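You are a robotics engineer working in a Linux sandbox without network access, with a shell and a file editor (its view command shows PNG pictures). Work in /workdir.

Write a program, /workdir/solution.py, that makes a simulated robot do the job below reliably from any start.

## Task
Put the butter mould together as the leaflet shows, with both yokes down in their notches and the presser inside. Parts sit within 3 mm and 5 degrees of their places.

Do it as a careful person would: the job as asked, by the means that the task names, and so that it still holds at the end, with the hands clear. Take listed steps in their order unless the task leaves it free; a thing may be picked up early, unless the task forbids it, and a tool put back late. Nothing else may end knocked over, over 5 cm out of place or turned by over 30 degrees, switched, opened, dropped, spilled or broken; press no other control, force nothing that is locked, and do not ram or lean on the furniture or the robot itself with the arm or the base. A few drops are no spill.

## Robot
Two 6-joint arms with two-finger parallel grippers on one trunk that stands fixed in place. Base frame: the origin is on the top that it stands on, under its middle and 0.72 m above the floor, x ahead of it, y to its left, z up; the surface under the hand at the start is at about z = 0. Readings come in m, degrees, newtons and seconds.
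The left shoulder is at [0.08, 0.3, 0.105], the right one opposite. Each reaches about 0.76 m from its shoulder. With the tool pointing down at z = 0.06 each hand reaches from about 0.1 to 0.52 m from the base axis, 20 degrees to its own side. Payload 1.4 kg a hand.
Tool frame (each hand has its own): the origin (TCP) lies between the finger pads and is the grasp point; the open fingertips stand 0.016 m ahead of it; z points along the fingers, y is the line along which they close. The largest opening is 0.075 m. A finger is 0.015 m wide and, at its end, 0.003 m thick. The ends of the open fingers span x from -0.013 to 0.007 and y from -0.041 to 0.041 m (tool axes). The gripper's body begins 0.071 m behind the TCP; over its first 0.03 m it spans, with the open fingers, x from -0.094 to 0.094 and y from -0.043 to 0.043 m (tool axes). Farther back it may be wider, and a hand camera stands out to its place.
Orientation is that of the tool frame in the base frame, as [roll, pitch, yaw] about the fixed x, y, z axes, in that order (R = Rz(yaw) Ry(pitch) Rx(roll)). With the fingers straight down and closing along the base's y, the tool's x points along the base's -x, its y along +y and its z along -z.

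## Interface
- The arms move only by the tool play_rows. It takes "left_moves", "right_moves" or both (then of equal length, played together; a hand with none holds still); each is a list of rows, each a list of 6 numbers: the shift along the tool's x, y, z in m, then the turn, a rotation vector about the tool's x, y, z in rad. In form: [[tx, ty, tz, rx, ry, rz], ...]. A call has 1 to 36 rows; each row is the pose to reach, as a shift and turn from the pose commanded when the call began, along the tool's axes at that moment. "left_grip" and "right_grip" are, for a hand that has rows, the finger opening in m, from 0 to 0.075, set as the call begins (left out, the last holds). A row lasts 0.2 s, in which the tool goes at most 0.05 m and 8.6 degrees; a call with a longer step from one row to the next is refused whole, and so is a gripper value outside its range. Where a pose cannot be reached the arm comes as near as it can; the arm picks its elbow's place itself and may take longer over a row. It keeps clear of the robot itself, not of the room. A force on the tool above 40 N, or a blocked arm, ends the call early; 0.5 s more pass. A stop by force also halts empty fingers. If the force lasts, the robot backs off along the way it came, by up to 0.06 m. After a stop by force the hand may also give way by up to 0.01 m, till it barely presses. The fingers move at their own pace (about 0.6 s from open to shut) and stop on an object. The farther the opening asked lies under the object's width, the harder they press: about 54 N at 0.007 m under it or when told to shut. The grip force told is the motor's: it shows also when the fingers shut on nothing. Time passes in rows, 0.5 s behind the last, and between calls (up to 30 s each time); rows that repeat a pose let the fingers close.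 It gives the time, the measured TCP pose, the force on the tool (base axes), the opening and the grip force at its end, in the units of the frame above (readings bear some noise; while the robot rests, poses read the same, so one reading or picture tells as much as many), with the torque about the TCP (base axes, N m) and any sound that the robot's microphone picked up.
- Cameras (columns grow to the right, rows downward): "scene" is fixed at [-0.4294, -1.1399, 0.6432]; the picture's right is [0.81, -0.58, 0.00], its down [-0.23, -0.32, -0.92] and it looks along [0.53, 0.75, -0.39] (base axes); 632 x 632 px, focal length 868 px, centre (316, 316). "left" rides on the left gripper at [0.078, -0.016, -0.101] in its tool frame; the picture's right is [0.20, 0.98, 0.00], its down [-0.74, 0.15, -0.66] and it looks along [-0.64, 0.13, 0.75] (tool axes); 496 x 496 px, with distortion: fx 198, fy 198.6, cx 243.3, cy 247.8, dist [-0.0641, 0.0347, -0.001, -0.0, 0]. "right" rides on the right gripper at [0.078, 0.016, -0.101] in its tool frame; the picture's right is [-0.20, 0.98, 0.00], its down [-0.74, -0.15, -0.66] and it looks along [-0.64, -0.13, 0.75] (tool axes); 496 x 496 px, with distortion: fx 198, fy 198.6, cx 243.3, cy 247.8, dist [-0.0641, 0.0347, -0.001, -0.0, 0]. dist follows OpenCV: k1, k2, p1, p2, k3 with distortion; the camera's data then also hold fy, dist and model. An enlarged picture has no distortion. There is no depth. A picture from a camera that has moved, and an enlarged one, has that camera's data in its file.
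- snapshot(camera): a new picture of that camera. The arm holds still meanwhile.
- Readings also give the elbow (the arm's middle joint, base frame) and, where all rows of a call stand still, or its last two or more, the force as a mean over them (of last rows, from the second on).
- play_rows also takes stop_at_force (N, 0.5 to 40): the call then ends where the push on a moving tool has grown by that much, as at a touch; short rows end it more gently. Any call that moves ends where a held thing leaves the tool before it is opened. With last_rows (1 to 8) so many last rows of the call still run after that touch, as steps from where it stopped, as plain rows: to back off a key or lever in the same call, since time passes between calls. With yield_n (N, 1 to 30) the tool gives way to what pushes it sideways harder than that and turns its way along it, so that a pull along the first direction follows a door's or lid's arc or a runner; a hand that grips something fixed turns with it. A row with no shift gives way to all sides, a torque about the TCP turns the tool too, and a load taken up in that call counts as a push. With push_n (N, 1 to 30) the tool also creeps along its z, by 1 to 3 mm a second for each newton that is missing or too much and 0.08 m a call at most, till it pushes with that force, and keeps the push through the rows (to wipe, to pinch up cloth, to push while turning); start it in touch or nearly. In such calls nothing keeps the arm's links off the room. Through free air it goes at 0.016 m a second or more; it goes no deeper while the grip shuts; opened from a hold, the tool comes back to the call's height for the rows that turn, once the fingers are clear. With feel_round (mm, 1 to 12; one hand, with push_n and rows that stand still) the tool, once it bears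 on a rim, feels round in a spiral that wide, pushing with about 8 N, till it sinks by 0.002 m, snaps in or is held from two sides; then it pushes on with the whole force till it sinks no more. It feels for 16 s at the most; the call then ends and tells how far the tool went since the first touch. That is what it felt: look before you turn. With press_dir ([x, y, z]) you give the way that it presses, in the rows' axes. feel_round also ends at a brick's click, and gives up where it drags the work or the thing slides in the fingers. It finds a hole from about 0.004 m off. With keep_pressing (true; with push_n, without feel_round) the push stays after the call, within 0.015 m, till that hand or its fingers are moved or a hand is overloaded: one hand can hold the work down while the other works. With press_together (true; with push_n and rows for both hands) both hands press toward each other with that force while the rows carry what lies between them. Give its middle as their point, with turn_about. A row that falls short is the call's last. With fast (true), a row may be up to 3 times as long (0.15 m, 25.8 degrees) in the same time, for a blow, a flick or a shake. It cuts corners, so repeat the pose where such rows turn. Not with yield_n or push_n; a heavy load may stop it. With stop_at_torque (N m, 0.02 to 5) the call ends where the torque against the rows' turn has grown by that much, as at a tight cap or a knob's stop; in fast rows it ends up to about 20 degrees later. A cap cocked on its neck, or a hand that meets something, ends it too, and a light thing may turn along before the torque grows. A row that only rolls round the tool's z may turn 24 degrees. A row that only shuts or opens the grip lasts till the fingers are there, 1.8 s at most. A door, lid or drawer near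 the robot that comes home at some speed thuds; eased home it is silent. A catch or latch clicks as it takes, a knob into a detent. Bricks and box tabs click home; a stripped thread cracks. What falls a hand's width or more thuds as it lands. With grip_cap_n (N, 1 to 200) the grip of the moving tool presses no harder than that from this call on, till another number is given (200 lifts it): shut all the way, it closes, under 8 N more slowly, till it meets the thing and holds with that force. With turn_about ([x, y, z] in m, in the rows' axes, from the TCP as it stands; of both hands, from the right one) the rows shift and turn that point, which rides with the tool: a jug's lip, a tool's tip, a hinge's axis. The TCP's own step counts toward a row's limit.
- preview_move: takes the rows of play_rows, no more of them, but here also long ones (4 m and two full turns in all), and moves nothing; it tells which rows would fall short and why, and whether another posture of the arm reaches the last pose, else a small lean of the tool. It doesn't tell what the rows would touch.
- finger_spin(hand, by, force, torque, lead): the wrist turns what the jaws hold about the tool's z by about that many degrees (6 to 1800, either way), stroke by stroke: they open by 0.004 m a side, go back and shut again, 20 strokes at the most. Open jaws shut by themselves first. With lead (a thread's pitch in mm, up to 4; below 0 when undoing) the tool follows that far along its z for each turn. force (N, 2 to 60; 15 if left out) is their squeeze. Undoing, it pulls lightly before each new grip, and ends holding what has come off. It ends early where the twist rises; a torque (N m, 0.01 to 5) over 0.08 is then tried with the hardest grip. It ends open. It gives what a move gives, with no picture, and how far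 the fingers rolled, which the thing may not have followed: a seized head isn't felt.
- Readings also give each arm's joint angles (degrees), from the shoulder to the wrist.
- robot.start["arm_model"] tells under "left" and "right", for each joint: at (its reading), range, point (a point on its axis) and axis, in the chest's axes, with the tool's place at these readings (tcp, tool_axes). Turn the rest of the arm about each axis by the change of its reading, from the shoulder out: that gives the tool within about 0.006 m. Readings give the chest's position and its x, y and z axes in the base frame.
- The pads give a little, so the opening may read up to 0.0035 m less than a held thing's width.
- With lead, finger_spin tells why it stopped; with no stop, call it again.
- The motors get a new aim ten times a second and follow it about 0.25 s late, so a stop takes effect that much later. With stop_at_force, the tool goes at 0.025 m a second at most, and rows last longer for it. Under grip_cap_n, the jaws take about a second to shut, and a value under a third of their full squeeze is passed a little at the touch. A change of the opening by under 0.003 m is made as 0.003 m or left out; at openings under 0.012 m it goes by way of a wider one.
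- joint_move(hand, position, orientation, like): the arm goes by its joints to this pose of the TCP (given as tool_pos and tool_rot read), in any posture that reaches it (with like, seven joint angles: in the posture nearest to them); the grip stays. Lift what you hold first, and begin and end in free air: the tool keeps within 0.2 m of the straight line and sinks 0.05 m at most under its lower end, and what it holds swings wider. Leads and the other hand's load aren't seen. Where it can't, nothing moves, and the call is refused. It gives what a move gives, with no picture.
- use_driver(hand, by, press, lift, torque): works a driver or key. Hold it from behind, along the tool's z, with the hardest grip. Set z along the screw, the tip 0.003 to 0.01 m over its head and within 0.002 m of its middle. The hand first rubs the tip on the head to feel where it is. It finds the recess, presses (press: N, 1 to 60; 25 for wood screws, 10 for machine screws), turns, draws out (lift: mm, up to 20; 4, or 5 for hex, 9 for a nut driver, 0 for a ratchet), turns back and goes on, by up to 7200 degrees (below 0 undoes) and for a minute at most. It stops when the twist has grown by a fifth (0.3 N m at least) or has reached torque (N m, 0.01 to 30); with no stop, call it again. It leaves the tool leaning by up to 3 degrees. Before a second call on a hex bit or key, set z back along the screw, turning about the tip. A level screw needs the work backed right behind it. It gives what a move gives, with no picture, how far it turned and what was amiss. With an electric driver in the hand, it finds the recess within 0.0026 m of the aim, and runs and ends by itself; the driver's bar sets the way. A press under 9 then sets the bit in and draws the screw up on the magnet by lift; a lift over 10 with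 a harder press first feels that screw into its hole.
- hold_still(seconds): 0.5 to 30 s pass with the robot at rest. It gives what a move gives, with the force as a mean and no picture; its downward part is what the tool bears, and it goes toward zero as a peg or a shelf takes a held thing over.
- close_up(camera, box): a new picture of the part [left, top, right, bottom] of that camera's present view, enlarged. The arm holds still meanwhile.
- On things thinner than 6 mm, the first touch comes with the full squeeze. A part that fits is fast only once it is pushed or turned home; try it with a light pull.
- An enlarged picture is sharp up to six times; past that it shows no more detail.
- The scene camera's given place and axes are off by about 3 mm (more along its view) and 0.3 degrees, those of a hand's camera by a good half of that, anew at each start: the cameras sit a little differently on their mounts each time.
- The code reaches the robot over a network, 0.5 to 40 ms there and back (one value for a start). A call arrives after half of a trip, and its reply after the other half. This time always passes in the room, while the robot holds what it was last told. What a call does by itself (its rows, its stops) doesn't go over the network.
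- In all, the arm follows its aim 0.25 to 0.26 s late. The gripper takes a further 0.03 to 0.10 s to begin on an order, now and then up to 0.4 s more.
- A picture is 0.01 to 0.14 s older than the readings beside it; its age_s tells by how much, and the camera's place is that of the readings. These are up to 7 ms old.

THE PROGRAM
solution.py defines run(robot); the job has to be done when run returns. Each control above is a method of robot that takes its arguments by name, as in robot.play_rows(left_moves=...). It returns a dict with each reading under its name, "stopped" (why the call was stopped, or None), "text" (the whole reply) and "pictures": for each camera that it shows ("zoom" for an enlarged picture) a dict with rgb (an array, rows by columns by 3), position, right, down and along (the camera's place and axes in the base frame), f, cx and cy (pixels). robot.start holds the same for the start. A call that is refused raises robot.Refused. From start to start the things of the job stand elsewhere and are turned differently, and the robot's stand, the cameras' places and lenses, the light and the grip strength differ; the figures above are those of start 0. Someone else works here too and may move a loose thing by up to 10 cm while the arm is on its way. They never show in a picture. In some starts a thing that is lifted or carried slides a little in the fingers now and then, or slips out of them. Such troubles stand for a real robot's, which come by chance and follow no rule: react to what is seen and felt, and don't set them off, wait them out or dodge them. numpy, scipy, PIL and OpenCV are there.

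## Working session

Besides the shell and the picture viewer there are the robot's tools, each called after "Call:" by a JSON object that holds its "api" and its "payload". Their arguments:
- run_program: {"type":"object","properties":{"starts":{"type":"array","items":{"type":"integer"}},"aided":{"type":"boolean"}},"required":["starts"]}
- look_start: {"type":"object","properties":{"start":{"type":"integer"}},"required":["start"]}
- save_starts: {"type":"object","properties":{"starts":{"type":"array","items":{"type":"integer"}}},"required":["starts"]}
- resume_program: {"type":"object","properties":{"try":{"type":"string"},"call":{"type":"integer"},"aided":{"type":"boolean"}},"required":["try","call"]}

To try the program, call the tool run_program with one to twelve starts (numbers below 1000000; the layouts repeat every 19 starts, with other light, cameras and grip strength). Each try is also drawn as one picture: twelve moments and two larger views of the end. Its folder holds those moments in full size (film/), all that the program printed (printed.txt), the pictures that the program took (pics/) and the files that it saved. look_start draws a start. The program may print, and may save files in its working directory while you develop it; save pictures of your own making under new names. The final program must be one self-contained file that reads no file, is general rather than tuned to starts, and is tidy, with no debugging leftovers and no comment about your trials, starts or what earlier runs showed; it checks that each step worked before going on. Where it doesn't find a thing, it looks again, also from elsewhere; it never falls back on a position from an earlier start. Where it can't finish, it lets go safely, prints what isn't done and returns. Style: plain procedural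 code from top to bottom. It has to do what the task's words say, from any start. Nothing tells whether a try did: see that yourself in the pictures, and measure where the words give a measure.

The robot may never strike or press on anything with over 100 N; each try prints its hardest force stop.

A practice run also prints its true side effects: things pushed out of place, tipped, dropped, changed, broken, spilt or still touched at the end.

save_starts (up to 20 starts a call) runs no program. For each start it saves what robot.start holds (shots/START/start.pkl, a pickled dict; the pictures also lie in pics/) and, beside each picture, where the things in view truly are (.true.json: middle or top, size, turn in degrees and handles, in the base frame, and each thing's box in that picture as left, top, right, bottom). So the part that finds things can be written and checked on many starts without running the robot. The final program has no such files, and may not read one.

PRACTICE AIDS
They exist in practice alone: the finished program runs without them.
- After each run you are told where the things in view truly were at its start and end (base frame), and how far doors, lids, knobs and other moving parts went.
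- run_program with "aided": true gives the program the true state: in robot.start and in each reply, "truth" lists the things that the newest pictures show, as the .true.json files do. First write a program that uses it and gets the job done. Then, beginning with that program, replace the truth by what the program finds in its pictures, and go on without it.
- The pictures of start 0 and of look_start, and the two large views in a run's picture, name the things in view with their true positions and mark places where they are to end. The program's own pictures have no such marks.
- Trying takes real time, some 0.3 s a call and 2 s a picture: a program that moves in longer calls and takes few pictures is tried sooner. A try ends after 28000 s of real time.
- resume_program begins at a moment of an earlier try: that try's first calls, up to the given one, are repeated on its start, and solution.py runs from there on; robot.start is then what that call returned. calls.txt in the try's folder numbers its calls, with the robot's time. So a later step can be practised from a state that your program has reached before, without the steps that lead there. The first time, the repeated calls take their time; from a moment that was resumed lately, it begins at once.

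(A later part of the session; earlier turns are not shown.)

```bash
cd /workdir; cat src/d_plan.py
```

```text
# --------------------------------------------------------------- obstacles

CELL = 0.01
FAR_BENCH = np.arange(0.45, 0.85, CELL), np.arange(-0.85, 0.85, CELL)
CLUTTER_HEIGHT = 0.16
SAFE_HEIGHT = 0.105


def note_bench(state, view):
    """Note which cells of the bench's far part a view shows bare, and which covered by something unknown."""
    belief = state["belief"]
    pixels = project(view, moved(from_world(belief, view), corners([*FAR_BENCH, [0]])))
    known = cv2.dilate(explained(belief, view).astype(np.uint8), np.ones((9, 9), np.uint8)) > 0
    shown = lookup(view["open"] & ~known, pixels)
    bright, red = lookup(view["tones"], pixels).T
    bare = (np.abs(red) < 0.17) & (bright < 0.3)
    state["bare"] = state["bare"] | shown & bare
    state["covered"] = state["covered"] | shown & ~bare
    blocked = (state["covered"] & ~state["bare"]).reshape(len(FAR_BENCH[0]), -1).astype(np.uint8)
    blocked = cv2.morphologyEx(blocked, cv2.MORPH_OPEN, np.ones((3, 3), np.uint8))
    blocked[-1] = 1
    state["free"] = distance_transform_edt(1 - blocked) * CELL


def obstacles(state, arm, but):
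    """Boxes, as pose and half sizes, for the things and the robot's own posts."""
    posts = [(at(z=55), [55, 55, 60]), (at(z=110) @ turn(y=-20) @ at(z=260), [35, 35, 280])]
    posts += [(other["foot"] @ at(z=150), [75, 75, 260]) for other in state["arms"].values() if other is not arm]
    boxes = [(pose, np.array(half) * MM) for pose, half in posts]
    for name, pose in standing(state["belief"]).items():
        if name not in but:
            for box in shape_of(name)["hull"]:
                boxes.append((pose @ at(*box.mean(1) / MM), np.ptp(box, axis=1) / 2 + 8 * MM * (name == "leaflet")))
    return boxes


def distances(state, boxes, points):
    """How far points are from the nearest box or unknown thing."""
    flat = points.reshape(-1, 3)
    cells = (flat[:, [1, 0]] - [FAR_BENCH[1][0], FAR_BENCH[0][0]]) / CELL
    aside = lookup(state["free"], cells) + (FAR_BENCH[0][0] - flat[:, 0]).clip(0) - 15 * MM
    nearest = np.hypot(aside.clip(0), (flat[:, 2] - CLUTTER_HEIGHT).clip(0))
    flat = flat.astype(np.float32).T
    for pose, half in boxes:
        local = inv(pose).astype(np.float32)
        beyond = np.abs(local[:3, :3] @ flat + local[:3, 3:]) - half[:, None].astype(np.float32)
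        nearest = np.minimum(nearest, norm(beyond.clip(0), axis=0) + beyond.max(0).clip(None, 0))
    return nearest.reshape(points.shape[:-1])


def clearance(state, arm, q, opening, load=None, but=()):
    """At each of these joint readings, the gap between the arm, with any points that it carries, and the room."""
    points, radii = arm_balls(arm, q + state["belief"]["offset"][arm["hand"]], opening)
    if load is not None:
        points = np.concatenate([points, moved(true_tool(state["belief"], arm, q), load)], -2)
        radii = np.r_[radii, np.zeros(len(load))]
    off_foot = norm(points[..., :2] - arm["foot"][:2, 3], axis=-1) - 0.07
    off_foot[..., :len(LINK_BALLS[0]) + len(LINK_BALLS[1])] = np.inf
    return (np.min([distances(state, obstacles(state, arm, but), points), points[..., 2], off_foot], 0) - radii).min(-1)


def load_points(state, arm):
    name = arm["load"]
    return moved(state["belief"]["pose"][name], shape_of(name)["skin"]) if name else None


# ------------------------------------------------------------------ travel

def lifted(arm, q):
    """Joint angles with the tool above its pose at q, nearer to the shoulder or not."""
    tool = tool_at(arm, q)
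    inward = (arm["foot"] - tool)[:2, 3]
    shifts = [at(*inward / norm(inward) * back, up) for up in (0, 30, 60, 100, 150) for back in (0, 40, 90) if up >= back / 2]
    options = joints_for(arm, np.array(shifts) @ tool).clip(JOINT_LOW + 2 * DEG, JOINT_HIGH - 2 * DEG)
    return [q, *options[np.isfinite(options).all(1)][1:]]


def lowest(state, arm, q):
    """The height of the lowest point of the hand and of what it holds."""
    points = FINGER if arm["load"] is None else np.vstack([FINGER, load_points(state, arm)])
    return moved(true_tool(state["belief"], arm, q), points)[..., 2].min()


def route(state, arm, goal, opening):
    """The joint angles through which the arm best gets to a goal: clear of everything, and high if it can."""
    load = load_points(state, arm)

    def gaps(a, b):
        line = np.vstack([a, stepped(arm, [a, b], 0.35)])
        return clearance(state, arm, line, opening, load)

    def leads_out(end, via):
        line = gaps(end, via)
        return line.min() > min(line[0] - 2 * MM, 15 * MM)

    def best_of(paths):
        best, best_worth = None, 0
        for path in paths:
            legs = list(zip(path[:-1], path[1:]))
            too_low = 0.1 * max(SAFE_HEIGHT - min(lowest(state, arm, np.linspace(a, b, 5)) for a, b in legs), 0)
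            if min(clearance(state, arm, np.array(path), opening, load).min(), 35 * MM) - too_low > best_worth:
                gap = min(35 * MM, *(gaps(a, b).min() for a, b in legs))
                if gap > 6 * MM and gap - too_low > best_worth:
                    best, best_worth = [*path, goal], gap - too_low
        return best

    def around(q):
        return (q + state["rng"].normal(size=6) * 15 * DEG).clip(JOINT_LOW, JOINT_HIGH)

    def ways_out(end):
        vias = [via for via in lifted(arm, end) if leads_out(end, via)]
        if clearance(state, arm, np.array(vias), opening, load).max() < 15 * MM:
            vias += [via for via in map(around, [vias[-1], end] * 60) if leads_out(end, via)][:12]
        return vias

    pairs = sorted(itertools.product(ways_out(arm["q"]), ways_out(goal)),
                   key=lambda pair: norm(pair[0] - arm["q"]) + norm(pair[1] - goal))
    path = best_of(pairs) or best_of((a, around((a + b) / 2), b) for a, b in itertools.islice(itertools.cycle(pairs), 300))
    if not path:
        raise Setback(f"the {arm['hand']} arm has no clear way")
    return path


# ------------------------------------------------------------------ grasps
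# For each of a part's axes along which the fingers can close: its thickness there,
# and the opening that they come and go with. A side that lies flat is too wide for
# them, and is taken by the horn beside a notch.

JAWS = {"side": {0: (6.5, 14.5), 1: (12, 30)}, "end": {0: (66.8, 75), 1: (10, 28)},
        "yoke": {1: (14, 30), 2: (16, 32)}, "presser": {0: (28, 44), 1: (28, 44)}}
RISE = {"side": 60, "end": 60, "yoke": 40, "presser": 52}
# How a fallen part lies, with what is to come up pointing along x, and the point over which the fingertips end.
FALLEN = {"side": [(turn(y=90) @ turn(z=90), (88.75 * s, 0, 75.7)) for s in BOTH],
          "end": [(turn(y=90) @ turn(z=90), (0, 0, z)) for z in (52, 34)],
          "yoke": [(turn(x=a), (x, 0, 30)) for a in (90, -90) for x in (18, -10)] + [(turn(x=180), (20, 0, 0))],
          "presser": [(turn(y=103) @ turn(z=90), (0, 0, 81)), (turn(y=120), (0, 0, 81))]}


def jaws(kind, hold):
    return np.multiply(JAWS[kind][np.abs(hold[:3, 1]).argmax()], MM)


def grasps(kind):
    """Poses of the tool in a part's frame that keep the rest of the hand off it, and what each costs."""
    spins = range(0, 360, 20) if kind == "presser" else (0, 180)
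    pinches = list(itertools.product({"side": (0, -25, 25), "end": (0, -7, 7)}.get(kind, [0]), range(-40, 41, 8)))
    if kind == "end":
        pinches += [(16 * way, tilt * way) for way in BOTH for tilt in (45, 55, 70, 90)]
    poses, costs = [], []
    for about, (shift, tilt) in itertools.product(spins, pinches):
        tip = 16 * np.cos(tilt * DEG) + 4 * abs(np.sin(tilt * DEG))
        height = {"side": 52, "end": 54, "yoke": 28 + tip, "presser": 79}[kind]
        poses.append(at(shift, 0, height) @ turn(y=180 + tilt, z=about))
        costs.append(0.5 * (shift != 0))
    for (rotation, point), way, about, tilt, gap in itertools.product(
            FALLEN[kind], (0, 180), (0, 180), (0, 12, 24, 31, 38), (2, 4.5)):
        # The back of a finger slopes, and needs room where it comes down upright beside an edge.
        tips = at(3 * (about > 0 and tilt == 0), 0, gap + 8 * np.sin(tilt * DEG)) @ turn(y=180 + tilt) @ turn(z=about)
        poses.append(turn(z=way) @ inv(laid(kind, rotation, point)) @ tips @ at(1, 0, -16))
        costs.append(gap)
    poses, hull, balls = np.array(poses), SHAPES[kind]["hull"], LINK_BALLS[3]
    beyond = np.abs(moved(poses, balls[:, :3])[:, :, None] - hull.mean(2)) - np.ptp(hull, axis=2) / 2
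    clear = (norm(beyond.clip(0), axis=3).min(2) - balls[:, 3]).min(1) > 8 * MM
    return poses[clear], np.array(costs)[clear]


def slant_costs(stance, holds, limit=75):
    """What the hand's slant costs in each of these grasps on a part that stands like this on the bench."""
    tools, balls = stance @ holds, LINK_BALLS[3]
    slant = np.arccos(-tools[:, 2, 2].clip(-1, 1)) / DEG
    lowest = (moved(tools, balls[:, :3])[..., 2] - balls[:, 3]).min(1)
    return np.where((slant < limit) & (lowest > 5 * MM), (slant / 35) ** 2, np.inf)


def reach_cost(state, arm, tools):
    """For paths of tool poses: their joint readings and a cost that grows toward the limits of reach."""
    q = motor_joints(state["belief"], arm, tools)
    spare = np.nan_to_num(np.minimum(q - JOINT_LOW, JOINT_HIGH - q), nan=-1).min((-1, -2)) / DEG
    stretch = np.nan_to_num((55 - q[..., 2].min(-1) / DEG).clip(0) / 15)
    return q, np.where(spare > 0.7, 3 / spare.clip(1) + 2 * (3 - spare).clip(0) + stretch ** 2, np.inf)


def path_cost(state, arm, tools, openings, but=()):
    """The cost of reach and of narrow gaps for paths of tool poses; infinite where one cannot be taken."""
    q, cost = reach_cost(state, arm, tools)
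    for i in np.flatnonzero(np.isfinite(cost)):
        gap = clearance(state, arm, q[i], np.resize(openings, len(q))[i], but=but).min() / MM
        cost[i] += 4 / max(gap, 1.5) + 4 * max(1.5 - gap, 0) if gap > -3 else np.inf
    return cost


def approach(kind, poses):
    """Paths that come down on these poses, or lead off them, at right angles to their y."""
    up = [0, 0, 1] - poses[..., :3, 1] * poses[..., 2, 1, None]
    paths = np.repeat(poses[..., None, :, :], 4, -3)
    paths[..., :3, 3] += RISE[kind] * MM * np.c_[[1, 0.66, 0.33, 0]] * up[..., None, :]
    return paths


def taking_cost(state, arm, name, pose, holds):
    """For each grasp, the cost of coming down on a part at this pose."""
    kind, tools = kind_of(name), pose @ holds
    cost = np.where(tools[:, 2, 2] < -0.3, 0, np.inf)
    usable = np.isfinite(cost)
    if usable.any():
        cost[usable] = path_cost(state, arm, approach(kind, tools[usable]), [jaws(kind, hold)[1] for hold in holds[usable]], [name])
    return cost


# -------------------------------------------------------------- ways to fit
# The fits are closer than the arm is exact. So each part comes in askew and
# off to one side, and is then drawn against what it has to lie along. A way has
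# a point of the part, the mirrorings that it allows, and that point's steps
# from its place: x, y, z, turns about x, y, z, newtons pressed down, and rows.

EITHER_END = [(1, 1), (-1, 1)]
ANY_CORNER = list(itertools.product(BOTH, BOTH))
WAYS = {
    # A lower corner dips into the groove and is drawn to the groove's wall and end.
    "side": ((92, 6, 0), ANY_CORNER, [
        (-5, -4, 22, -6, 2.5, 0, 0, 0), (-5, -4, 11, -6, 2.5, 0, 0, 4), (-5, -4, 8, -6, 2.5, 0, 2, 3),
        (-4, 9, 7, -6, 2.5, 0, 2, 6), (-2, 7, 4, -1, 2.5, 0, 1.5, 5), (13, 2, 4, 0, 2, 0, 0.5, 7),
        (11, 1, 2, 0, 0, 0, 2, 4)]),
    # One edge enters its housing askew and is the hinge for the other; the sides give way and close on it.
    "end": ((33.4, -5, 0), EITHER_END, [
        (-4, 5, 88, 0, 0, 45, 0, 0), (-4, 5, 63, 0, 0, 45, 0, 6), (1.5, 5, 63, 0, 0, 45, 0, 3),
        (1.5, 2.5, 63, 0, 0, 30, 0, 4), (1.5, -0.5, 63, 0, 0, 20, 0, 3), (1.5, -3, 63, 0, 0, 3, 0, 6),
        (0, -3, 61, 0, 0, 2, 0, 3), (0, -2, 58, 0, 0, -3, 0, 7), (0, 0, 54, 0, 0, 0, 0, 4)]),
    # One leg hooks behind a side, the other follows, and the bar slides along the sides into the notches.
    "yoke": ((42.5, 0, 0), EITHER_END, [
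        (6, -6, 43, 0, 11, 0, 0, 0), (6, -6, 22, 0, 11, 0, 0, 6), (-2.5, -6, 22, 0, 11, 0, 0, 4),
        (-1.5, -6, 18, 0, 0, 0, 0, 5), (0, -6, 8, -6, 0, 0, 2, 6), (0, 6, 6, -6, 0, 0, 2, 8)]),
    # A corner dips into the mould and is drawn into the mould's corner.
    "presser": ((54, 29, 0), ANY_CORNER, [
        (-6, -6, 80, -9, 5, 0, 0, 0), (-6, -6, 61, -9, 5, 0, 1, 6), (3, 3, 60, -9, 5, 0, 1, 4),
        (2, 2, 54, 0, 0, 0, 1, 6), (0, 0, 44, 0, 0, 0, 0, 3)]),
}


def way_of(kind, mirror, every_row=False):
    """The poses of a part in the frame of its place along its mirrored way, and the forces that press it down."""
    point, _, steps = WAYS[kind]
    sx, sy = mirror
    point = at(*np.multiply(point, (sx, sy, 1)))
    steps = np.array(steps) * (sx, sy, 1, sy, sx, sx * sy, 1, 1)
    if every_row:
        steps = np.vstack([np.linspace(a, b, int(b[7]) + 1)[1:] for a, b in zip(steps[:-1], steps[1:])])
    return np.array([point @ at(*step[:3]) @ turn(*step[3:6]) @ inv(point) for step in steps]), steps[:, 6]


def seated(state, kind):
    return [name for name, on in state["belief"]["on"].items() if on == "base" and kind_of(name) == kind]


def free_seats(state, kind):
    """The places in the base's frame that are still empty for this kind."""
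    taken = [state["belief"]["pose"][name] for name in seated(state, kind)]
    return [seat for seat in SEATS[kind] if all(norm((seat - pose)[:2, 3]) > 0.02 for pose in taken)]


def fitting_costs(state, arm, name, holds, limit):
    """The choices of place, way round and mirroring for a part, and the cost of each with each grasp, up to a limit."""
    kind, base = kind_of(name), state["belief"]["pose"]["base"]
    choices = list(itertools.product(free_seats(state, kind), SAME[kind], WAYS[kind][1]))
    beside = [name] + (["end 1", "end 2"] if kind == "yoke" else [])
    costs = np.tile(slant_costs(at(z=50), holds, 50), (len(choices), 1))
    usable = np.isfinite(costs[0])
    for cost, (seat, same, mirror) in zip(costs, choices if usable.any() else ()):
        poses = np.concatenate([base @ seat @ way_of(kind, mirror)[0], approach(kind, base @ seat)]) @ same
        cost[usable] += path_cost(state, arm, poses @ holds[usable, None], (JAWS[kind][1][0] + 4) * MM, beside)
    return choices, np.where(costs < limit + state["setbacks"], costs, np.inf)


def resting_spots(state, arm, name, stance):
    """Poses on the bench, with room around them, at which a part can wait like this for a new grasp."""
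    spots = corners([np.arange(140, 520, 20), np.arange(-520, 521, 26), np.arange(0, 360, 20)])
    poses = np.array([at(x, y) for x, y, _ in spots]) @ spin(2, spots[:, 2] * DEG)
    x, y, _ = moved(stance, shape_of(name)["skin"]).T
    outline = corners([np.linspace(x.min(), x.max(), 6), np.linspace(y.min(), y.max(), 3), [0.015]])
    return poses[distances(state, obstacles(state, arm, [name]), moved(poses, outline)).min(1) > 30 * MM] @ stance


def spot_for(state, name, spots, down, up):
    """The cost, the grasp's index and the spot with which a part is best set down and taken anew.

    down and up list the grasps for these two steps, each as its cost, arm, pose and index.
    """
    def cheapest(options):
        options = sorted(options, key=lambda option: option[0])[:14]
        table = np.array([cost + reach_cost(state, arm, approach(kind_of(name), spots @ hold)[:, [0, -1]])[1]
                          for cost, arm, hold, _ in options])
        return table.min(0), [options[i] for i in table.argmin(0)]

    (down_cost, down), (up_cost, up) = cheapest(down), cheapest(up)
    total = down_cost + up_cost + norm((spots - state["belief"]["pose"]["base"])[:, :2, 3], axis=1)
    total += state["setbacks"] * state["rng"].random(len(spots))
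    best = np.inf, None, None
    for i in np.argsort(total)[:150]:
        if total[i] < best[0]:
            cost = sum(cost + taking_cost(state, arm, name, spots[i], hold[None])[0] for cost, arm, hold, _ in (down[i], up[i]))
            best = min(best, (cost, down[i][3], spots[i]), key=lambda option: option[0])
    return best


def best_spot(state, arm, name, holds, costs, onward):
    """Where to set down a part, held in one of these grasps: upright if it can be, or else so that it can be got upright.

    onward gives for each hand the cost of fitting with each of the kind's grasps. Gives cost, grasp's index and pose.
    """
    usual, own = grasps(kind_of(name))
    best = np.inf, None, None
    for level, stances in enumerate(STANCES[kind_of(name)]):
        for stance in stances:
            down = [(cost + 10 * level, arm, holds[i], i) for i, cost in enumerate(costs + slant_costs(stance, holds)) if np.isfinite(cost)]
            up = [(cost, state["arms"][hand], usual[i], i) for hand in onward
                  for i, cost in enumerate(onward[hand] + slant_costs(stance, usual)) if np.isfinite(cost)]
            spots = resting_spots(state, arm, name, stance) if down and up else []
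            if len(spots):
                best = min(best, spot_for(state, name, spots, down, up), key=lambda option: option[0])
        if best[0] < 10 * (level + 1) + np.min(costs):
            break
        onward = dict.fromkeys(HANDS, own + np.min([slant_costs(stance, usual) for stance in stances], 0))
    return best


def onward_costs(state, name):
    """For each hand, the cost of fitting a part with each of its kind's grasps."""
    holds, costs = grasps(kind_of(name))
    return {hand: costs + fitting_costs(state, arm, name, holds, 11)[1].min(0) for hand, arm in state["arms"].items()}


def choose_grasp(state, names):
    """The part, arm and grasp to go on with: one that allows fitting at once, or else standing the part nearer."""
    belief, kind = state["belief"], kind_of(names[0])
    holds, own = grasps(kind)
    onward = {name: onward_costs(state, name) for name in names}
    # An end is the same upside down.
    flips = [np.eye(4), at(z=75) @ turn(x=180)] if kind == "end" else [np.eye(4)]
    taking = {(name, hand, flip): taking_cost(state, state["arms"][hand], name, belief["pose"][name] @ flips[flip], holds)
              + [state["tried"].count((name, hand, index)) for index in range(len(holds))]
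              for name, hand, flip in itertools.product(names, HANDS, range(len(flips)))}
    options = []
    for (name, hand, flip), cost in taking.items():
        cost = cost + onward[name][hand]
        options.append((cost.min(), name, hand, flip, cost.argmin()))
    if min(options)[0] > 6:
        for (name, hand, flip), cost in taking.items():
            cost, index, _ = best_spot(state, state["arms"][hand], name, holds, cost + own, onward[name])
            options.append((cost + 3, name, hand, flip, index or 0))
    cost, name, hand, flip, index = min(options)
    if not np.isfinite(cost):
        state["lost"].update(names)
        raise Setback(f"no grasp found for {' or '.join(names)}")
    if flip:
        put(belief, name, belief["pose"][name] @ flips[flip], spread(3, 3, 3, 3, 3, 3, SHAPES[kind]["middle"]))
    state["tried"].append((name, hand, index))
    return name, state["arms"][hand], holds[index]
```

```bash
cd /workdir; cat src/f_steps.py
```

```text
# ------------------------------------------------- taking and setting down

def slide(state, arm, tools, pace=0.15):
    """Move slowly through these poses of the tool, as far as they are in reach."""
    path = motor_joints(state["belief"], arm, np.array(tools))
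    glide(state, arm, [arm["q"], *path[np.isfinite(path).all(1)].clip(JOINT_LOW, JOINT_HIGH)], pace)


def rise(state, arm, height):
    tool = true_tool(state["belief"], arm, arm["q"])
    slide(state, arm, [at(z=height * share) @ tool for share in (0.2, 0.4, 0.7, 1)], 0.2)


def withdraw(state, arm):
    """Take the hand, with what it holds, straight up out of whatever it is in."""
    height = SAFE_HEIGHT - lowest(state, arm, arm["q"])
    if height > 5 * MM:
        relax(state, arm)
        rise(state, arm, height / MM)


def expect(state, arm, names):
    """Look with the hand's camera, if need be also with the scene's, and make sure that these things have not gone."""
    before = standing(state["belief"])
    view = look(state, arm["hand"])
    seen = set(view["confirms"])
    if not seen >= set(names):
        seen |= look(state, "scene", true_tool(state["belief"], arm, arm["q"])[:3, 3])["confirms"]
    now = standing(state["belief"])
    for name in names:
        if name in now and norm((now[name] - before[name])[:3, 3]) > 20 * MM:
            raise Setback(f"{name} has been moved")
        if name not in seen:
            raise Setback(f"{name} is not seen where it should be")
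    return view


def check_lie(state, view, name):
    """Make sure that a part lies the way that is believed; if not, put the belief right."""
    believed = match(state["belief"], view, [name], state["rng"])[1][name][1]
    for pose in look_alikes(name, state["belief"]["pose"][name]):
        turned = copy.deepcopy(state["belief"])
        turned["pose"][name] = pose
        if match(turned, view, [name], state["rng"])[1][name][1] > max(believed + 0.06, 0.75):
            put(state["belief"], name, pose, spread(2, 2, 2, 1, 1, 1))
            raise Setback(f"{name} faces the other way")
    if believed < 0.7 and search_tumbled(state, view, name):
        raise Setback(f"{name} lies in another way")


def pick(state, arm, name, hold):
    """Take a part in this grasp and lift it."""
    kind = kind_of(name)
    arm["thickness"], arm["opening"] = jaws(kind, hold)

    def tools():
        return approach(kind, state["belief"]["pose"][name] @ hold)

    up = inv(tools()[-1])[:3, 2]
    upright = spin(1, np.arctan2(up[0], up[2]))

    park(state, arm["hand"])
    travel(state, arm, motor_joints(state["belief"], arm, tools()[0]), arm["opening"])
    check_lie(state, expect(state, arm, [name]), name)
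    settle(state, arm, tools()[0], upright, (2, 2, 6, 1, 2, 1))
    if arm["opening"] - arm["thickness"] < 12 * MM:
        slide(state, arm, tools()[1:3])
        expect(state, arm, [name])
        settle(state, arm, tools()[2], upright, (1, 0.8, 2, 1, 2, 1))
        slide(state, arm, tools()[3:], 0.08)
    else:
        slide(state, arm, tools()[1:])
    if name in look(state, arm["hand"])["denies"]:
        raise Setback(f"{name} is not between the fingers")
    settle(state, arm, tools()[-1], upright, (2, 0.8, 1.5, 0.7, 1.5, 0.7))
    relax(state, arm)
    set_fingers(state, arm, 0)
    if not holds(arm):
        set_fingers(state, arm, arm["opening"])
        raise Setback(f"the fingers did not close on {name}")
    pose = inv(true_tool(state["belief"], arm, arm["q"])) @ state["belief"]["pose"][name]
    put(state["belief"], name, pose, spread(0, 1.5, 0, 0.6, 0, 0.6, inv(pose)) + held_spread(name, pose, 1.2), arm["hand"])
    arm["load"], arm["tried"] = name, []
    rise(state, arm, 40)
    expect(state, arm, [name])


def take_as_seated(state, name, seat):
    """Believe a part to sit in this place on the base, with the play that it has there."""
    state["seat"][name] = seat
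    put(state["belief"], name, seat, spread(0.3, 0.3, 0.2, 2.5 if kind_of(name) == "side" else 0.4, 0.1, 0.2), "base")


def let_go(state, arm, seat=None):
    """Open the hand on a part that stands on the bench or in this place on the base, and rise clear of it."""
    name, belief = arm["load"], state["belief"]
    relax(state, arm)
    if seat is None:
        pose = squared(name, held_pose(state, arm))
        put(belief, name, pose, lying_spread(pose, 3, 3))
    else:
        take_as_seated(state, name, seat)
    arm["load"] = None
    set_fingers(state, arm, arm["opening"])
    rise(state, arm, RISE[kind_of(name)])
    state["lost"].add(name)
    state["near"][name] = standing(belief)[name][:3, 3]
    look(state, arm["hand"])
    look(state, "scene", state["near"][name])


def stand_down(state, arm, onward):
    """Set the part in the hand down on the bench, where one of the onward grasps can take it."""
    name = arm["load"]
    spot = best_spot(state, arm, name, inv(state["belief"]["pose"][name])[None], [0], onward)[2]
    if spot is None:
        raise Setback(f"there is no room to set {name} down")

    def tools():
        return approach(kind_of(name), spot @ inv(state["belief"]["pose"][name]))

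    travel(state, arm, motor_joints(state["belief"], arm, tools()[1]))
    expect(state, arm, [name])
    slide(state, arm, [tools()[2], at(z=8) @ tools()[3]])
    settle(state, arm, at(z=8) @ tools()[3], state["belief"]["pose"][name] @ inv(spot) @ at(*spot[:2, 3] / MM), (5, 5, 4, 0.7, 0.7, 4))
    slide(state, arm, [at(z=-6) @ tools()[3]], 0.07)
    let_go(state, arm)


# ----------------------------------------------------------------- fitting

def seat_error(pose, seat):
    """How far a part in the base's frame is from a place: mm at its middle, and degrees."""
    middle = at(z=30)
    error = twist_of(inv(seat @ middle) @ pose @ middle)
    return error[:3] / MM, error[3:] / DEG


def lead_along(state, arm, poses, forces):
    """Lead the part in the hand through these poses in the robot's frame, pressing it down with these forces."""
    held = state["belief"]["pose"][arm["load"]]
    path = motor_joints(state["belief"], arm, poses @ inv(held))
    if not np.isfinite(path).all():
        raise Setback(f"the {arm['hand']} arm does not reach")
    play(state, arm, leading(arm, path + [force * pressing(arm, q, held) for q, force in zip(path, forces)]))


def look_at_fit(state, arm):
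    """Look at the mould after the part in the hand has been pushing against it."""
    belief = state["belief"]
    widen(belief, "base", lying_spread(belief["pose"]["base"], 4, 2))
    for side in seated(state, "side"):
        take_as_seated(state, side, state["seat"][side])
    look(state, arm["hand"])
    look(state, "scene", held_pose(state, arm)[:3, 3])


def leans(state, seat):
    """How many degrees the sides lean outward: the one ahead of a place across the mould, and the one behind it."""
    poses = [inv(seat) @ state["belief"]["pose"][side] for side in seated(state, "side")]
    ahead, behind = sorted(poses, key=lambda pose: -pose[0, 3])
    return ahead[0, 2] / DEG, -behind[0, 2] / DEG


def find_housings(state, arm, seat):
    """Wag each edge of the end in the hand along its side, midway between the two, till both have closed on it."""
    aside = 0
    for sweep in (3, 3, 4, 4, 5, 5, None):
        look_at_fit(state, arm)
        ahead, behind = leans(state, seat)
        if ahead + behind < 1.3:
            return
        if sweep is None:
            raise Setback(f"{arm['load']} has not found both housings")
        # A side that leans as far as it can is wedged in its groove, and tells nothing of where the middle is.
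        aside = np.clip(aside - 0.5 * (ahead * (ahead < 4.3) - behind * (behind < 4.3)), -2.5, 2.5)
        wagging = [at(aside + s * 33.4, 0, 52) @ turn(z=sweep * np.sin(phase)) @ at(-s * 33.4)
                   for s in BOTH for phase in np.linspace(0, 2 * np.pi, 17)[1:]]
        lead_along(state, arm, state["belief"]["pose"]["base"] @ seat @ wagging, np.zeros(len(wagging)))


def press_home(state, arm, floor):
    """Lower the part in the hand straight down from where it is, and rock it gently at the bottom."""
    for _ in range(6):
        top = held_pose(state, arm)[2, 3]
        if top < floor + 8 * MM:
            break
        heights = np.linspace(top, max(top - 20 * MM, floor + 3 * MM), 7)[1:]
        lead_along(state, arm, np.array([levelled(held_pose(state, arm), z) for z in heights]), np.linspace(0, 1, 6))
        if held_pose(state, arm)[2, 3] > top - 2 * MM:
            break
    pose = held_pose(state, arm)
    rocking = [turn(1.5 * np.sin(a), 1.5 * np.sin(a + 1.6) * (0 < a < 6)) for a in np.linspace(0, 2 * np.pi, 9)]
    lead_along(state, arm, levelled(pose, max(floor, pose[2, 3] - 8 * MM)) @ rocking, np.linspace(3, 8, 9))
    relax(state, arm)


def fit(state, arm, seat, same, mirror):
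    """Lead the part in the hand along its way into its place, and make sure that it is down in it."""
    name = arm["load"]
    kind = kind_of(name)
    start = seat @ way_of(kind, mirror)[0][0] @ same
    point = same @ at(*np.multiply(WAYS[kind][0], (*mirror, 1)))
    above = max(SAFE_HEIGHT - start[2, 3] - 10 * MM, 0) / MM

    def hovering(height=0):
        return at(z=height) @ state["belief"]["pose"]["base"] @ start @ inv(state["belief"]["pose"][name])

    travel(state, arm, motor_joints(state["belief"], arm, hovering(above)).clip(JOINT_LOW, JOINT_HIGH))
    if above:
        expect(state, arm, ["base", name])
        slide(state, arm, [hovering(above * share) for share in (0.7, 0.4, 0.2, 0)], 0.2)
    expect(state, arm, ["base", name])
    look(state, "scene", held_pose(state, arm)[:3, 3])
    for _ in range(3):
        before = arm["q"]
        error = settle(state, arm, hovering(), state["belief"]["pose"][name] @ point, (1.5, 1, 3, 1, 0.7, 0.4))
        if norm(arm["q"] - before) < 1.5 * DEG:
            break
        expect(state, arm, ["base", name])
    if error > 3:
        raise Setback(f"{name} could not be lined up")
    poses, forces = way_of(kind, mirror, True)
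    lead_along(state, arm, state["belief"]["pose"]["base"] @ seat @ poses @ same, forces)
    if kind == "end":
        find_housings(state, arm, seat @ same)
    press_home(state, arm, seat[2, 3])
    look_at_fit(state, arm)
    shift, lean = seat_error(inv(state["belief"]["pose"]["base"]) @ held_pose(state, arm), seat @ same)
    if "base" in state["lost"] or norm(shift[:2]) > 5 or abs(shift[2]) > 5 or abs(lean[1]) > 3:
        raise Setback(f"{name} did not go home")


def deliver(state, arm):
    """Put the part in the hand into its place, or else stand it down for a better grasp."""
    name = arm["load"]
    if len(arm["tried"]) < 4:
        choices, costs = fitting_costs(state, arm, name, inv(state["belief"]["pose"][name])[None], 15)
        costs = costs[:, 0] + [2 * arm["tried"].count(index) for index in range(len(choices))]
        if kind_of(name) == "yoke":
            # The first leg draws its side upright; the second needs its side to be so already.
            costs += [0.4 * max(leans(state, seat)[mirror[0] > 0], 0) for seat, _, mirror in choices]
        if np.isfinite(costs.min()):
            arm["tried"].append(costs.argmin())
            seat, same, mirror = choices[costs.argmin()]
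            fit(state, arm, seat, same, mirror)
            let_go(state, arm, seat @ same)
            return
    stand_down(state, arm, onward_costs(state, name))


# ----------------------------------------------------------------- the job

def missing(state):
    """The parts that are not in their places, in the leaflet's order."""
    return [name for kind in SEATS for name in THINGS if kind_of(name) == kind and name not in seated(state, kind)]


def check_seated(state, name):
    """Look for a part that was not seen after it was let go; if no view shows it in its place, take it to be loose."""
    try:
        seek(state, name)
    except Setback:
        put(state["belief"], name, standing(state["belief"])[name], spread(2, 2, 5, 2, 2, 2))
        raise


def go_on(state):
    """Take the next step from how things stand. True when there is none left."""
    for arm in state["arms"].values():
        withdraw(state, arm)
    if not state["surveyed"]:
        survey(state)
    names = missing(state)
    names = [name for name in names if kind_of(name) == kind_of(names[0])]
    busy = [arm for arm in state["arms"].values() if arm["load"]]
    unseen = [name for kind in SEATS for name in seated(state, kind) if name in state["lost"]]
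    fallen = [name for name in THINGS if name not in state["belief"]["pose"]]
    if fallen or "base" in state["lost"]:
        seek(state, [*fallen, "base"][0])
    elif names and not busy and state["lost"] >= set(names):
        seek(state, names[0])
    elif unseen:
        check_seated(state, unseen[0])
    elif busy and busy[0]["load"] in names:
        deliver(state, busy[0])
    elif busy:
        stand_down(state, busy[0], onward_costs(state, busy[0]["load"]))
    elif names:
        name, arm, hold = choose_grasp(state, [name for name in names if name not in state["lost"]])
        pick(state, arm, name, hold)
    else:
        park(state)
        look(state, "scene", state["belief"]["pose"]["base"][:3, 3])
        return not missing(state) and "base" not in state["lost"]
    return False


def new_state(robot):
    arms = {hand: new_arm(robot.start, hand) for hand in HANDS}
    state = {"robot": robot, "arms": arms, "belief": new_belief(arms), "rng": np.random.default_rng(0),
             "lenses": robot.start["pictures"], "surveyed": False, "near": {}, "hint": {}, "seat": {}, "tried": [], "setbacks": 0}
    for arm in arms.values():
        anchor(state, arm)
    return state


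def work(state):
    """Go on step by step, till all is done or setbacks keep coming without any gain."""
    fewest = len(THINGS)
    for _ in range(90):
        try:
            if go_on(state):
                return True
        except (Setback, state["robot"].Refused) as trouble:
            print(f"Setback: {trouble}")
            state["setbacks"] += 1
        if len(missing(state)) < fewest:
            fewest, state["setbacks"] = len(missing(state)), 0
        if state["setbacks"] > 7:
            break
    return False


def put_away(state, arm):
    """Stand what the hand holds on the bench; failing that, lower it where it is till it touches, and let go."""
    try:
        withdraw(state, arm)
        stand_down(state, arm, {arm["hand"]: grasps(kind_of(arm["load"]))[1]})
    except (Setback, state["robot"].Refused):
        if arm["load"]:
            points = moved(held_pose(state, arm), shape_of(arm["load"])["skin"])
            rise(state, arm, (lookup(relief(state["belief"]), relief_cells(points)) - points[:, 2]).max() / MM)
            let_go(state, arm)


def give_up(state):
    """Leave the bench safely, with empty hands."""
    for arm in state["arms"].values():
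        try:
            if arm["load"]:
                put_away(state, arm)
            withdraw(state, arm)
            park(state, *set(HANDS) - {arm["hand"]})
        except (Setback, state["robot"].Refused) as trouble:
            print(f"Setback: {trouble}")


def run(robot):
    state = new_state(robot)
    if work(state):
        print("The mould is put together.")
    else:
        give_up(state)
        print("Not done:", ", ".join(missing(state)) or "the last check of the mould")
```

```bash
cd /workdir; cat dev/debug.py dev/lib.py dev/build.sh dev/lg.sh dev/t_seek.py dev/x_survey.py dev/x_drops.py; cat dev/dropkinds; df -h /workdir | tail -1
```

```text
# ===== development patch =====
import time as _time, pickle as _pickle, builtins as _b
np.set_printoptions(precision=1, suppress=True, linewidth=200)
exec(open('/workdir/dev/overlay.py').read())
_n = [0]; _calls = [0]
def log(*a):
    with open('log.txt', 'a') as f: _b.print(*a, file=f)
def print(*a):
    _b.print('[%d]' % _calls[0], *a); log('>>>', '[%d]' % _calls[0], *a)
class _Counted:
    def __init__(s, r): s.r = r; s.start = r.start; s.Refused = r.Refused; s.truth = None; s.places = {}
    def __getattr__(s, k):
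        f = getattr(s.r, k)
        def g(**kw):
            _calls[0] += 1; r = f(**kw); s.reply = r
            if r.get('truth'): s.truth = r['truth']
            odd = [l[:160] for l in r['text'].split('\n') if 'short' in l or 'thud' in l or 'sound' in l.lower()]
            if r.get('stopped') or odd: print('  !!', k, r.get('stopped'), odd[:2])
            return r
        return g
_new_state = new_state
def new_state(robot): return _new_state(_Counted(robot))
_update = update
def update(state, view):
    _pickle.dump(({k: v for k, v in state.items() if k in ('belief', 'rng', 'surveyed', 'arms', 'lost', 'trusted')}, view['camera'], _calls[0], state['robot'].truth), open('u%03d.pkl' % (_n[0] + 1), 'wb'))
    return _update(state, view)
_KIND = (('base', 'base'), ('side', 'side'), (' end', 'end'), ('yoke', 'yoke'), ('press', 'presser'))
def truth_errors(state):
    b = state['belief']; P = standing(b); out = []; E = []
    for a in state['arms'].values():
        if a['load']: P[a['load']] = held_pose(state, a)
    for t in state['robot'].truth or []:
        k = [k for key, k in _KIND if key in t['name']]
        if not k: continue
        c = [(moved(T, shape_of(n)['bounds'].mean(1)[None])[0] - t['centre'], n) for n, T in P.items() if kind_of(n) == k[0]]
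        if c:
            e, n = min(c, key=lambda x: norm(x[0])); E.append((n, e, np.array(t['centre']), t['tilt']))
    E = [x for x in E if x[0] not in state['lost']]
    if not E: return ''
    near = [e for n, e, c, _ in E if n == 'base' and norm(e) < .012] or [np.median([e for n, e, c, _ in E], 0)]
    for n, e, c, tilt in E:
        d = e - near[0] * [1, 1, 0]
        if b['on'][n] in HANDS: d = d @ P[n][:3, :3]
        if norm(d) > (.0025 if b['on'][n] else .009): out.append('%s%s' % (n.replace(' ', ''), (d * 1e3).round().astype(int)))
        bt = np.degrees(np.arccos(P[n][2, 2].clip(-1, 1)))
        if abs(tilt - bt) > 2 or tilt > 1 and b['on'][n] == 'base': out.append('%s-tilt%d/%d' % (n.replace(' ', ''), tilt, round(bt)))
    return ' ERR ' + ' '.join(out) if out else ''
_look = look
def look(state, camera, *a):
    t = _time.time(); view = _look(state, camera, *a); _n[0] += 1
    rgb = (view['colours'] - 12).clip(0, 255).astype('u1')
    cv2.imwrite('v%03d.jpg' % _n[0], overlay(state['belief'], view, rgb, 1.6 if rgb.shape[0] < 560 else 1.25))
    log('  look', _n[0], 'c%d' % _calls[0], camera, ' '.join('%s:%d/%.2f' % (k.replace(' ', ''), *v) for k, v in view['seen'].items() if v[0] > 15 and (v[1] < .6 or k == 'base' or state['belief']['on'].get(k) in HANDS)),
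        'LOST %s' % sorted(state['lost']) if state['lost'] else '', truth_errors(state) if state['surveyed'] else '')
    return view
def dump(state, name):
    _pickle.dump({k: v for k, v in state.items() if k != 'robot'}, open(name + '.pkl', 'wb'))
def undump(robot, path):
    state = _pickle.load(open(path, 'rb')); state['robot'] = _Counted(robot)
    state.setdefault('lost', set()); state.setdefault('near', {}); state.setdefault('tried', []); state.setdefault('setbacks', 0)
    for a in state['arms'].values(): a.setdefault('tried', [])
    return state
_seat = [None]
def rep(state, arm, tag):
    if not _seat[0] or not arm['load']: return
    seat, same, (sx, sy) = _seat[0]; p = at(*np.multiply(WAYS[kind_of(arm['load'])][0], (sx, sy, 1)))
    e = twist_of(inv(state['belief']['pose']['base'] @ seat @ p) @ held_pose(state, arm) @ same @ p) * (sx, sy, 1, sy, sx, sx * sy)
    log('     ', tag, e[:3] * 1e3, np.degrees(e[3:]), 'F', state['robot'].reply.get(arm['hand'] + '_wrist_force', ''))
_fit = fit
def fit(state, arm, seat, same, mirror):
    dump(state, 'fit%03d' % _calls[0]); log(' fit', arm['load'], 'call', _calls[0], arm['hand'], mirror, 'hold', inv(state['belief']['pose'][arm['load']])[:3, 3] * 1e3)
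    _seat[0] = (seat, same, mirror); b0 = state['belief']['pose']['base']
    try: _fit(state, arm, seat, same, mirror)
    finally:
        rep(state, arm, 'end')
        e = twist_of(inv(b0) @ state['belief']['pose']['base']); log('  base moved', e[:2] * 1e3, '%.1f' % np.degrees(e[5]), 'q', np.degrees(arm['q']).round())
        _seat[0] = None
_lead_along = lead_along
STEPWISE = False
def lead_along(state, arm, poses, forces):
    k = kind_of(arm['load'])
    if len(poses) == sum(s[7] for s in WAYS[k][2]) and np.ptp(poses[:, 2, 3]) > .005:
        rep(state, arm, 'hover')
        if STEPWISE:
            held = state["belief"]["pose"][arm["load"]]; i = 0
            path = motor_joints(state["belief"], arm, poses @ inv(held))
            aims = leading(arm, path + np.array([force * pressing(arm, q, held) for q, force in zip(path, forces)]))
            for st in WAYS[k][2][1:]:
                play(state, arm, aims[i:i + st[7]]); i += st[7]; rep(state, arm, st[:7])
            return
    _lead_along(state, arm, poses, forces); rep(state, arm, 'led')
def _timed(f):
    def g(*a, **k):
        t = _time.time(); r = f(*a, **k)
        if _time.time() - t > 3: log('  (%s %.1fs)' % (f.__name__, _time.time() - t))
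        return r
    return g
choose_grasp = _timed(choose_grasp); route = _timed(route); best_spot = _timed(best_spot); search_upright = _timed(search_upright)
_settle = settle
def settle(state, arm, tool, point, tol):
    r = _settle(state, arm, tool, point, tol)
    e = twist_of(inv(true_tool(state["belief"], arm, arm["q"]) @ point) @ tool @ point)
    if r > 1.5: log('  settle', e[:3] * 1e3, np.degrees(e[3:]))
    return r
_go_on = go_on
def go_on(state):
    dump(state, 'st%03d' % _calls[0]); return _go_on(state)
_pick = pick
def pick(state, arm, name, hold):
    log('TAKE', name, arm['hand'], 'call', _calls[0], hold[:3, 3] * 1e3, hold[:3, 2]); return _pick(state, arm, name, hold)
_stand_down = stand_down
def stand_down(state, arm, *a):
    log('STAND', arm['load'], 'call', _calls[0]); return _stand_down(state, arm, *a)
_leans = leans
def leans(state, seat):
    r = _leans(state, seat)
    if _seat[0]: log('      leans %.1f %.1f' % r)
    return r
_update2 = update
def update(state, view):
    before = dict(state['belief']['pose']); _update2(state, view)
    for n, p in before.items():
        d = twist_of(inv(p) @ state['belief']['pose'][n]) * [1e3, 1e3, 1e3, 57, 57, 57]
        if state['surveyed'] and (norm(d[:3]) > (2.8 if state['belief']['on'][n] else 7) or abs(d[4:]).max() > 3): log('   SHIFTED', n, 'held' if state['belief']['on'][n] in HANDS else '', d)
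_search = search_tumbled
def search_tumbled(state, view, name, *a):
    t = _time.time(); r = _search(state, view, name, *a)
    if r:
        p = state['belief']['pose'][name]; log('   FOUND', name, (p @ shape_of(name)['middle'])[:3, 3] * 1e3, 'up', p[2, :3] * 10, '%.1fs' % (_time.time() - t))
    else: log('   sought', name, 'near', state['near'][name] * 1e3, '%.1fs' % (_time.time() - t))
    return r
import glob,pickle,json,sys,os,time
src=''.join(open(f).read() for f in sorted(glob.glob('/workdir/src/*.py')))
exec(compile(src,'src','exec'))
np.set_printoptions(precision=2,suppress=True,linewidth=200)
def overlay(belief,view,rgb,scale=2,names=None):
    im=cv2.resize(np.ascontiguousarray(rgb[:,:,::-1]),None,fx=scale,fy=scale,interpolation=cv2.INTER_CUBIC)
    m=cv2.resize(view['open'].astype('u1'),None,fx=scale,fy=scale); cv2.drawContours(im,cv2.findContours(m,cv2.RETR_LIST,cv2.CHAIN_APPROX_NONE)[0],-1,(255,80,0),1)
    e=visible_edges(belief,view,names or list(in_camera(belief,view)[0]))
    if len(e['name']):
        px,nr,_=linearise(belief,view,e); off,cl=nearest_ridges(view,e,px,nr,2)
        for u,o,c in zip(px,off,cl): cv2.circle(im,tuple(np.round(((u+.5)*scale-.5)*4).astype(int)),4,(0,255,0) if abs(o)<1 and c>.5 else (0,0,255),-1,cv2.LINE_AA,2)
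    return im
def truth_poses(truth):
    B={}; n={}
    for t in truth:
        c=t['centre']; nm=t['name']; a=t['yaw']
        for key,k,z,da in(('base','base',0,0),('side','side',8,0),(' end','end',8,90),('yoke','yoke',0,90),('press','presser',0,0),('leaf','leaflet',0,0)):
            if key in nm: B.setdefault(k,[]).append(at(c[0]*1e3,c[1]*1e3,z)@turn(z=a+da))
    return B
from PIL import Image
def load_look(run,n,offset=0):
    st,cam,call,truth=pickle.load(open('/workdir/runs/%s/u%03d.pkl'%(run,n),'rb'))
    fs=sorted(glob.glob('/workdir/runs/%s/pics/*_zoom.png'%run))
    f=sorted(fs,key=lambda x:int(os.path.basename(x).split('_')[0]))[n-1]
    pic=json.load(open(f[:-4]+'.json')); pic['rgb']=np.array(Image.open(f).convert('RGB'))
    st.setdefault('lost',set())
    return st,cam,pic,truth
#!/bin/sh
# usage: build.sh [extra files]  -> solution.py
cd /workdir; cat src/*.py "$@" > solution.py; python3 -m py_compile solution.py && wc -l solution.py
#!/bin/sh
# lg.sh run : condensed log
grep -v " led \| hover " /workdir/runs/$1/log.txt | sed 's/ F .*//; s/ERR *$//' | awk '/^  look/ && !/ERR|LOST|SHIFT/ {next} {print}' | cut -c1-${2:-140}
import sys; sys.path.insert(0,'/workdir/dev')
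from lib import *
run,name=sys.argv[1:3]; fs=[]
for n in map(int,sys.argv[3:]):
    st,cam,pic,truth=load_look(run,n); view=make_view(st['belief'],cam,pic,st['arms']); forget(st['belief'],name); update(st,view)
    T=[t for t in truth if kind_of(name)[:5] in t['name'].split()[-1]]
    T=max(T,key=lambda t:t['tilt']) if T else None
    st['near']={name:np.array(T['centre'] if T else [.3,0,0])}
    L=[]; _m=matched_at
    def matched_at(b,v,nm,p,rng):
        r=_m(b,v,nm,p,rng); L.append('%d/%.2f/%.2f'%(r[1],r[2],cover(shape_of(nm),r[0]['pose'][nm][None],v)[0])); return r
    ok=search_tumbled(st,view,name); matched_at=_m
    if ok:
        p=st['belief']['pose'][name]; print(n,cam,'FOUND',((p@shape_of(name)['middle'])[:3,3]-st['near'][name])*1e3,'tilt %.0f/%s'%(np.degrees(np.arccos(p[2,2])),T and T['tilt']),L)
    else: print(n,cam,'no',L)
    f='/workdir/dev/f%d.png'%len(fs); cv2.imwrite(f,overlay(st['belief'],view,pic['rgb'],1.5)); fs.append(f)
os.system('python3 /workdir/dev/m.py /workdir/dev/a.png 3 520 '+' '.join(fs[:6]))
def run(robot):
    state = new_state(robot); t=_time.time()
    print(survey(state), _time.time()-t); show(state); dump(state,'survey')
    print({h: np.degrees(o) for h,o in state['belief']['offset'].items()})
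    print({h: (np.degrees(a['lag'][1]).round(2).tolist(),np.degrees(a['lag'][-1]).round(2).tolist()) for h,a in state['arms'].items()})
    cv2.imwrite('free.png', (state['free']*2000).clip(0,255).astype('u1')[::-1,::-1].repeat(4,0).repeat(4,1))


# ===== forced drops (practice only) =====
import os as _os
_seed = int(abs(_time.time() * 1000)) % 100000
_drng = np.random.default_rng(_seed)
DROP_KINDS = eval(open('/workdir/dev/dropkinds').read())
_todrop = {k: 1 for k in DROP_KINDS}
_skip = {k: int(_drng.integers(0, 1 if k == 'presser' else 2)) for k in DROP_KINDS}
_play = play
_drop_at = [None]
def play(state, arm, aims, opening=None):
    if _drop_at[0] is not None and arm['load']:
        k = min(_drop_at[0], len(aims) - 3); _drop_at[0] = None
        _play(state, arm, aims[:k])
        p = held_pose(state, arm); log('DROP', arm['load'], 'at', p[:3, 3] * 1e3, 'call', _calls[0])
        state['robot'].play_rows(**{arm['hand'] + '_moves': [[0] * 6] * 3, arm['hand'] + '_grip': min(arm['thickness'] + .006, .075)})
        try: _play(state, arm, [arm['aim']] * 4, 0)
        finally: dump(state, 'drop%03d' % _calls[0])
        return
    return _play(state, arm, aims, opening)
_travel = travel
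def travel(state, arm, goal, opening=None):
    k = arm['load'] and kind_of(arm['load'])
    if k and _todrop.get(k):
        if _skip[k]: _skip[k] -= 1
        else: _todrop[k] -= 1; _drop_at[0] = int(_drng.integers(3, 12))
    try: _travel(state, arm, goal, opening)
    finally: _drop_at[0] = None
('side','end','yoke','presser')
/dev/vda        252G  9.4G   72G  12% /
```

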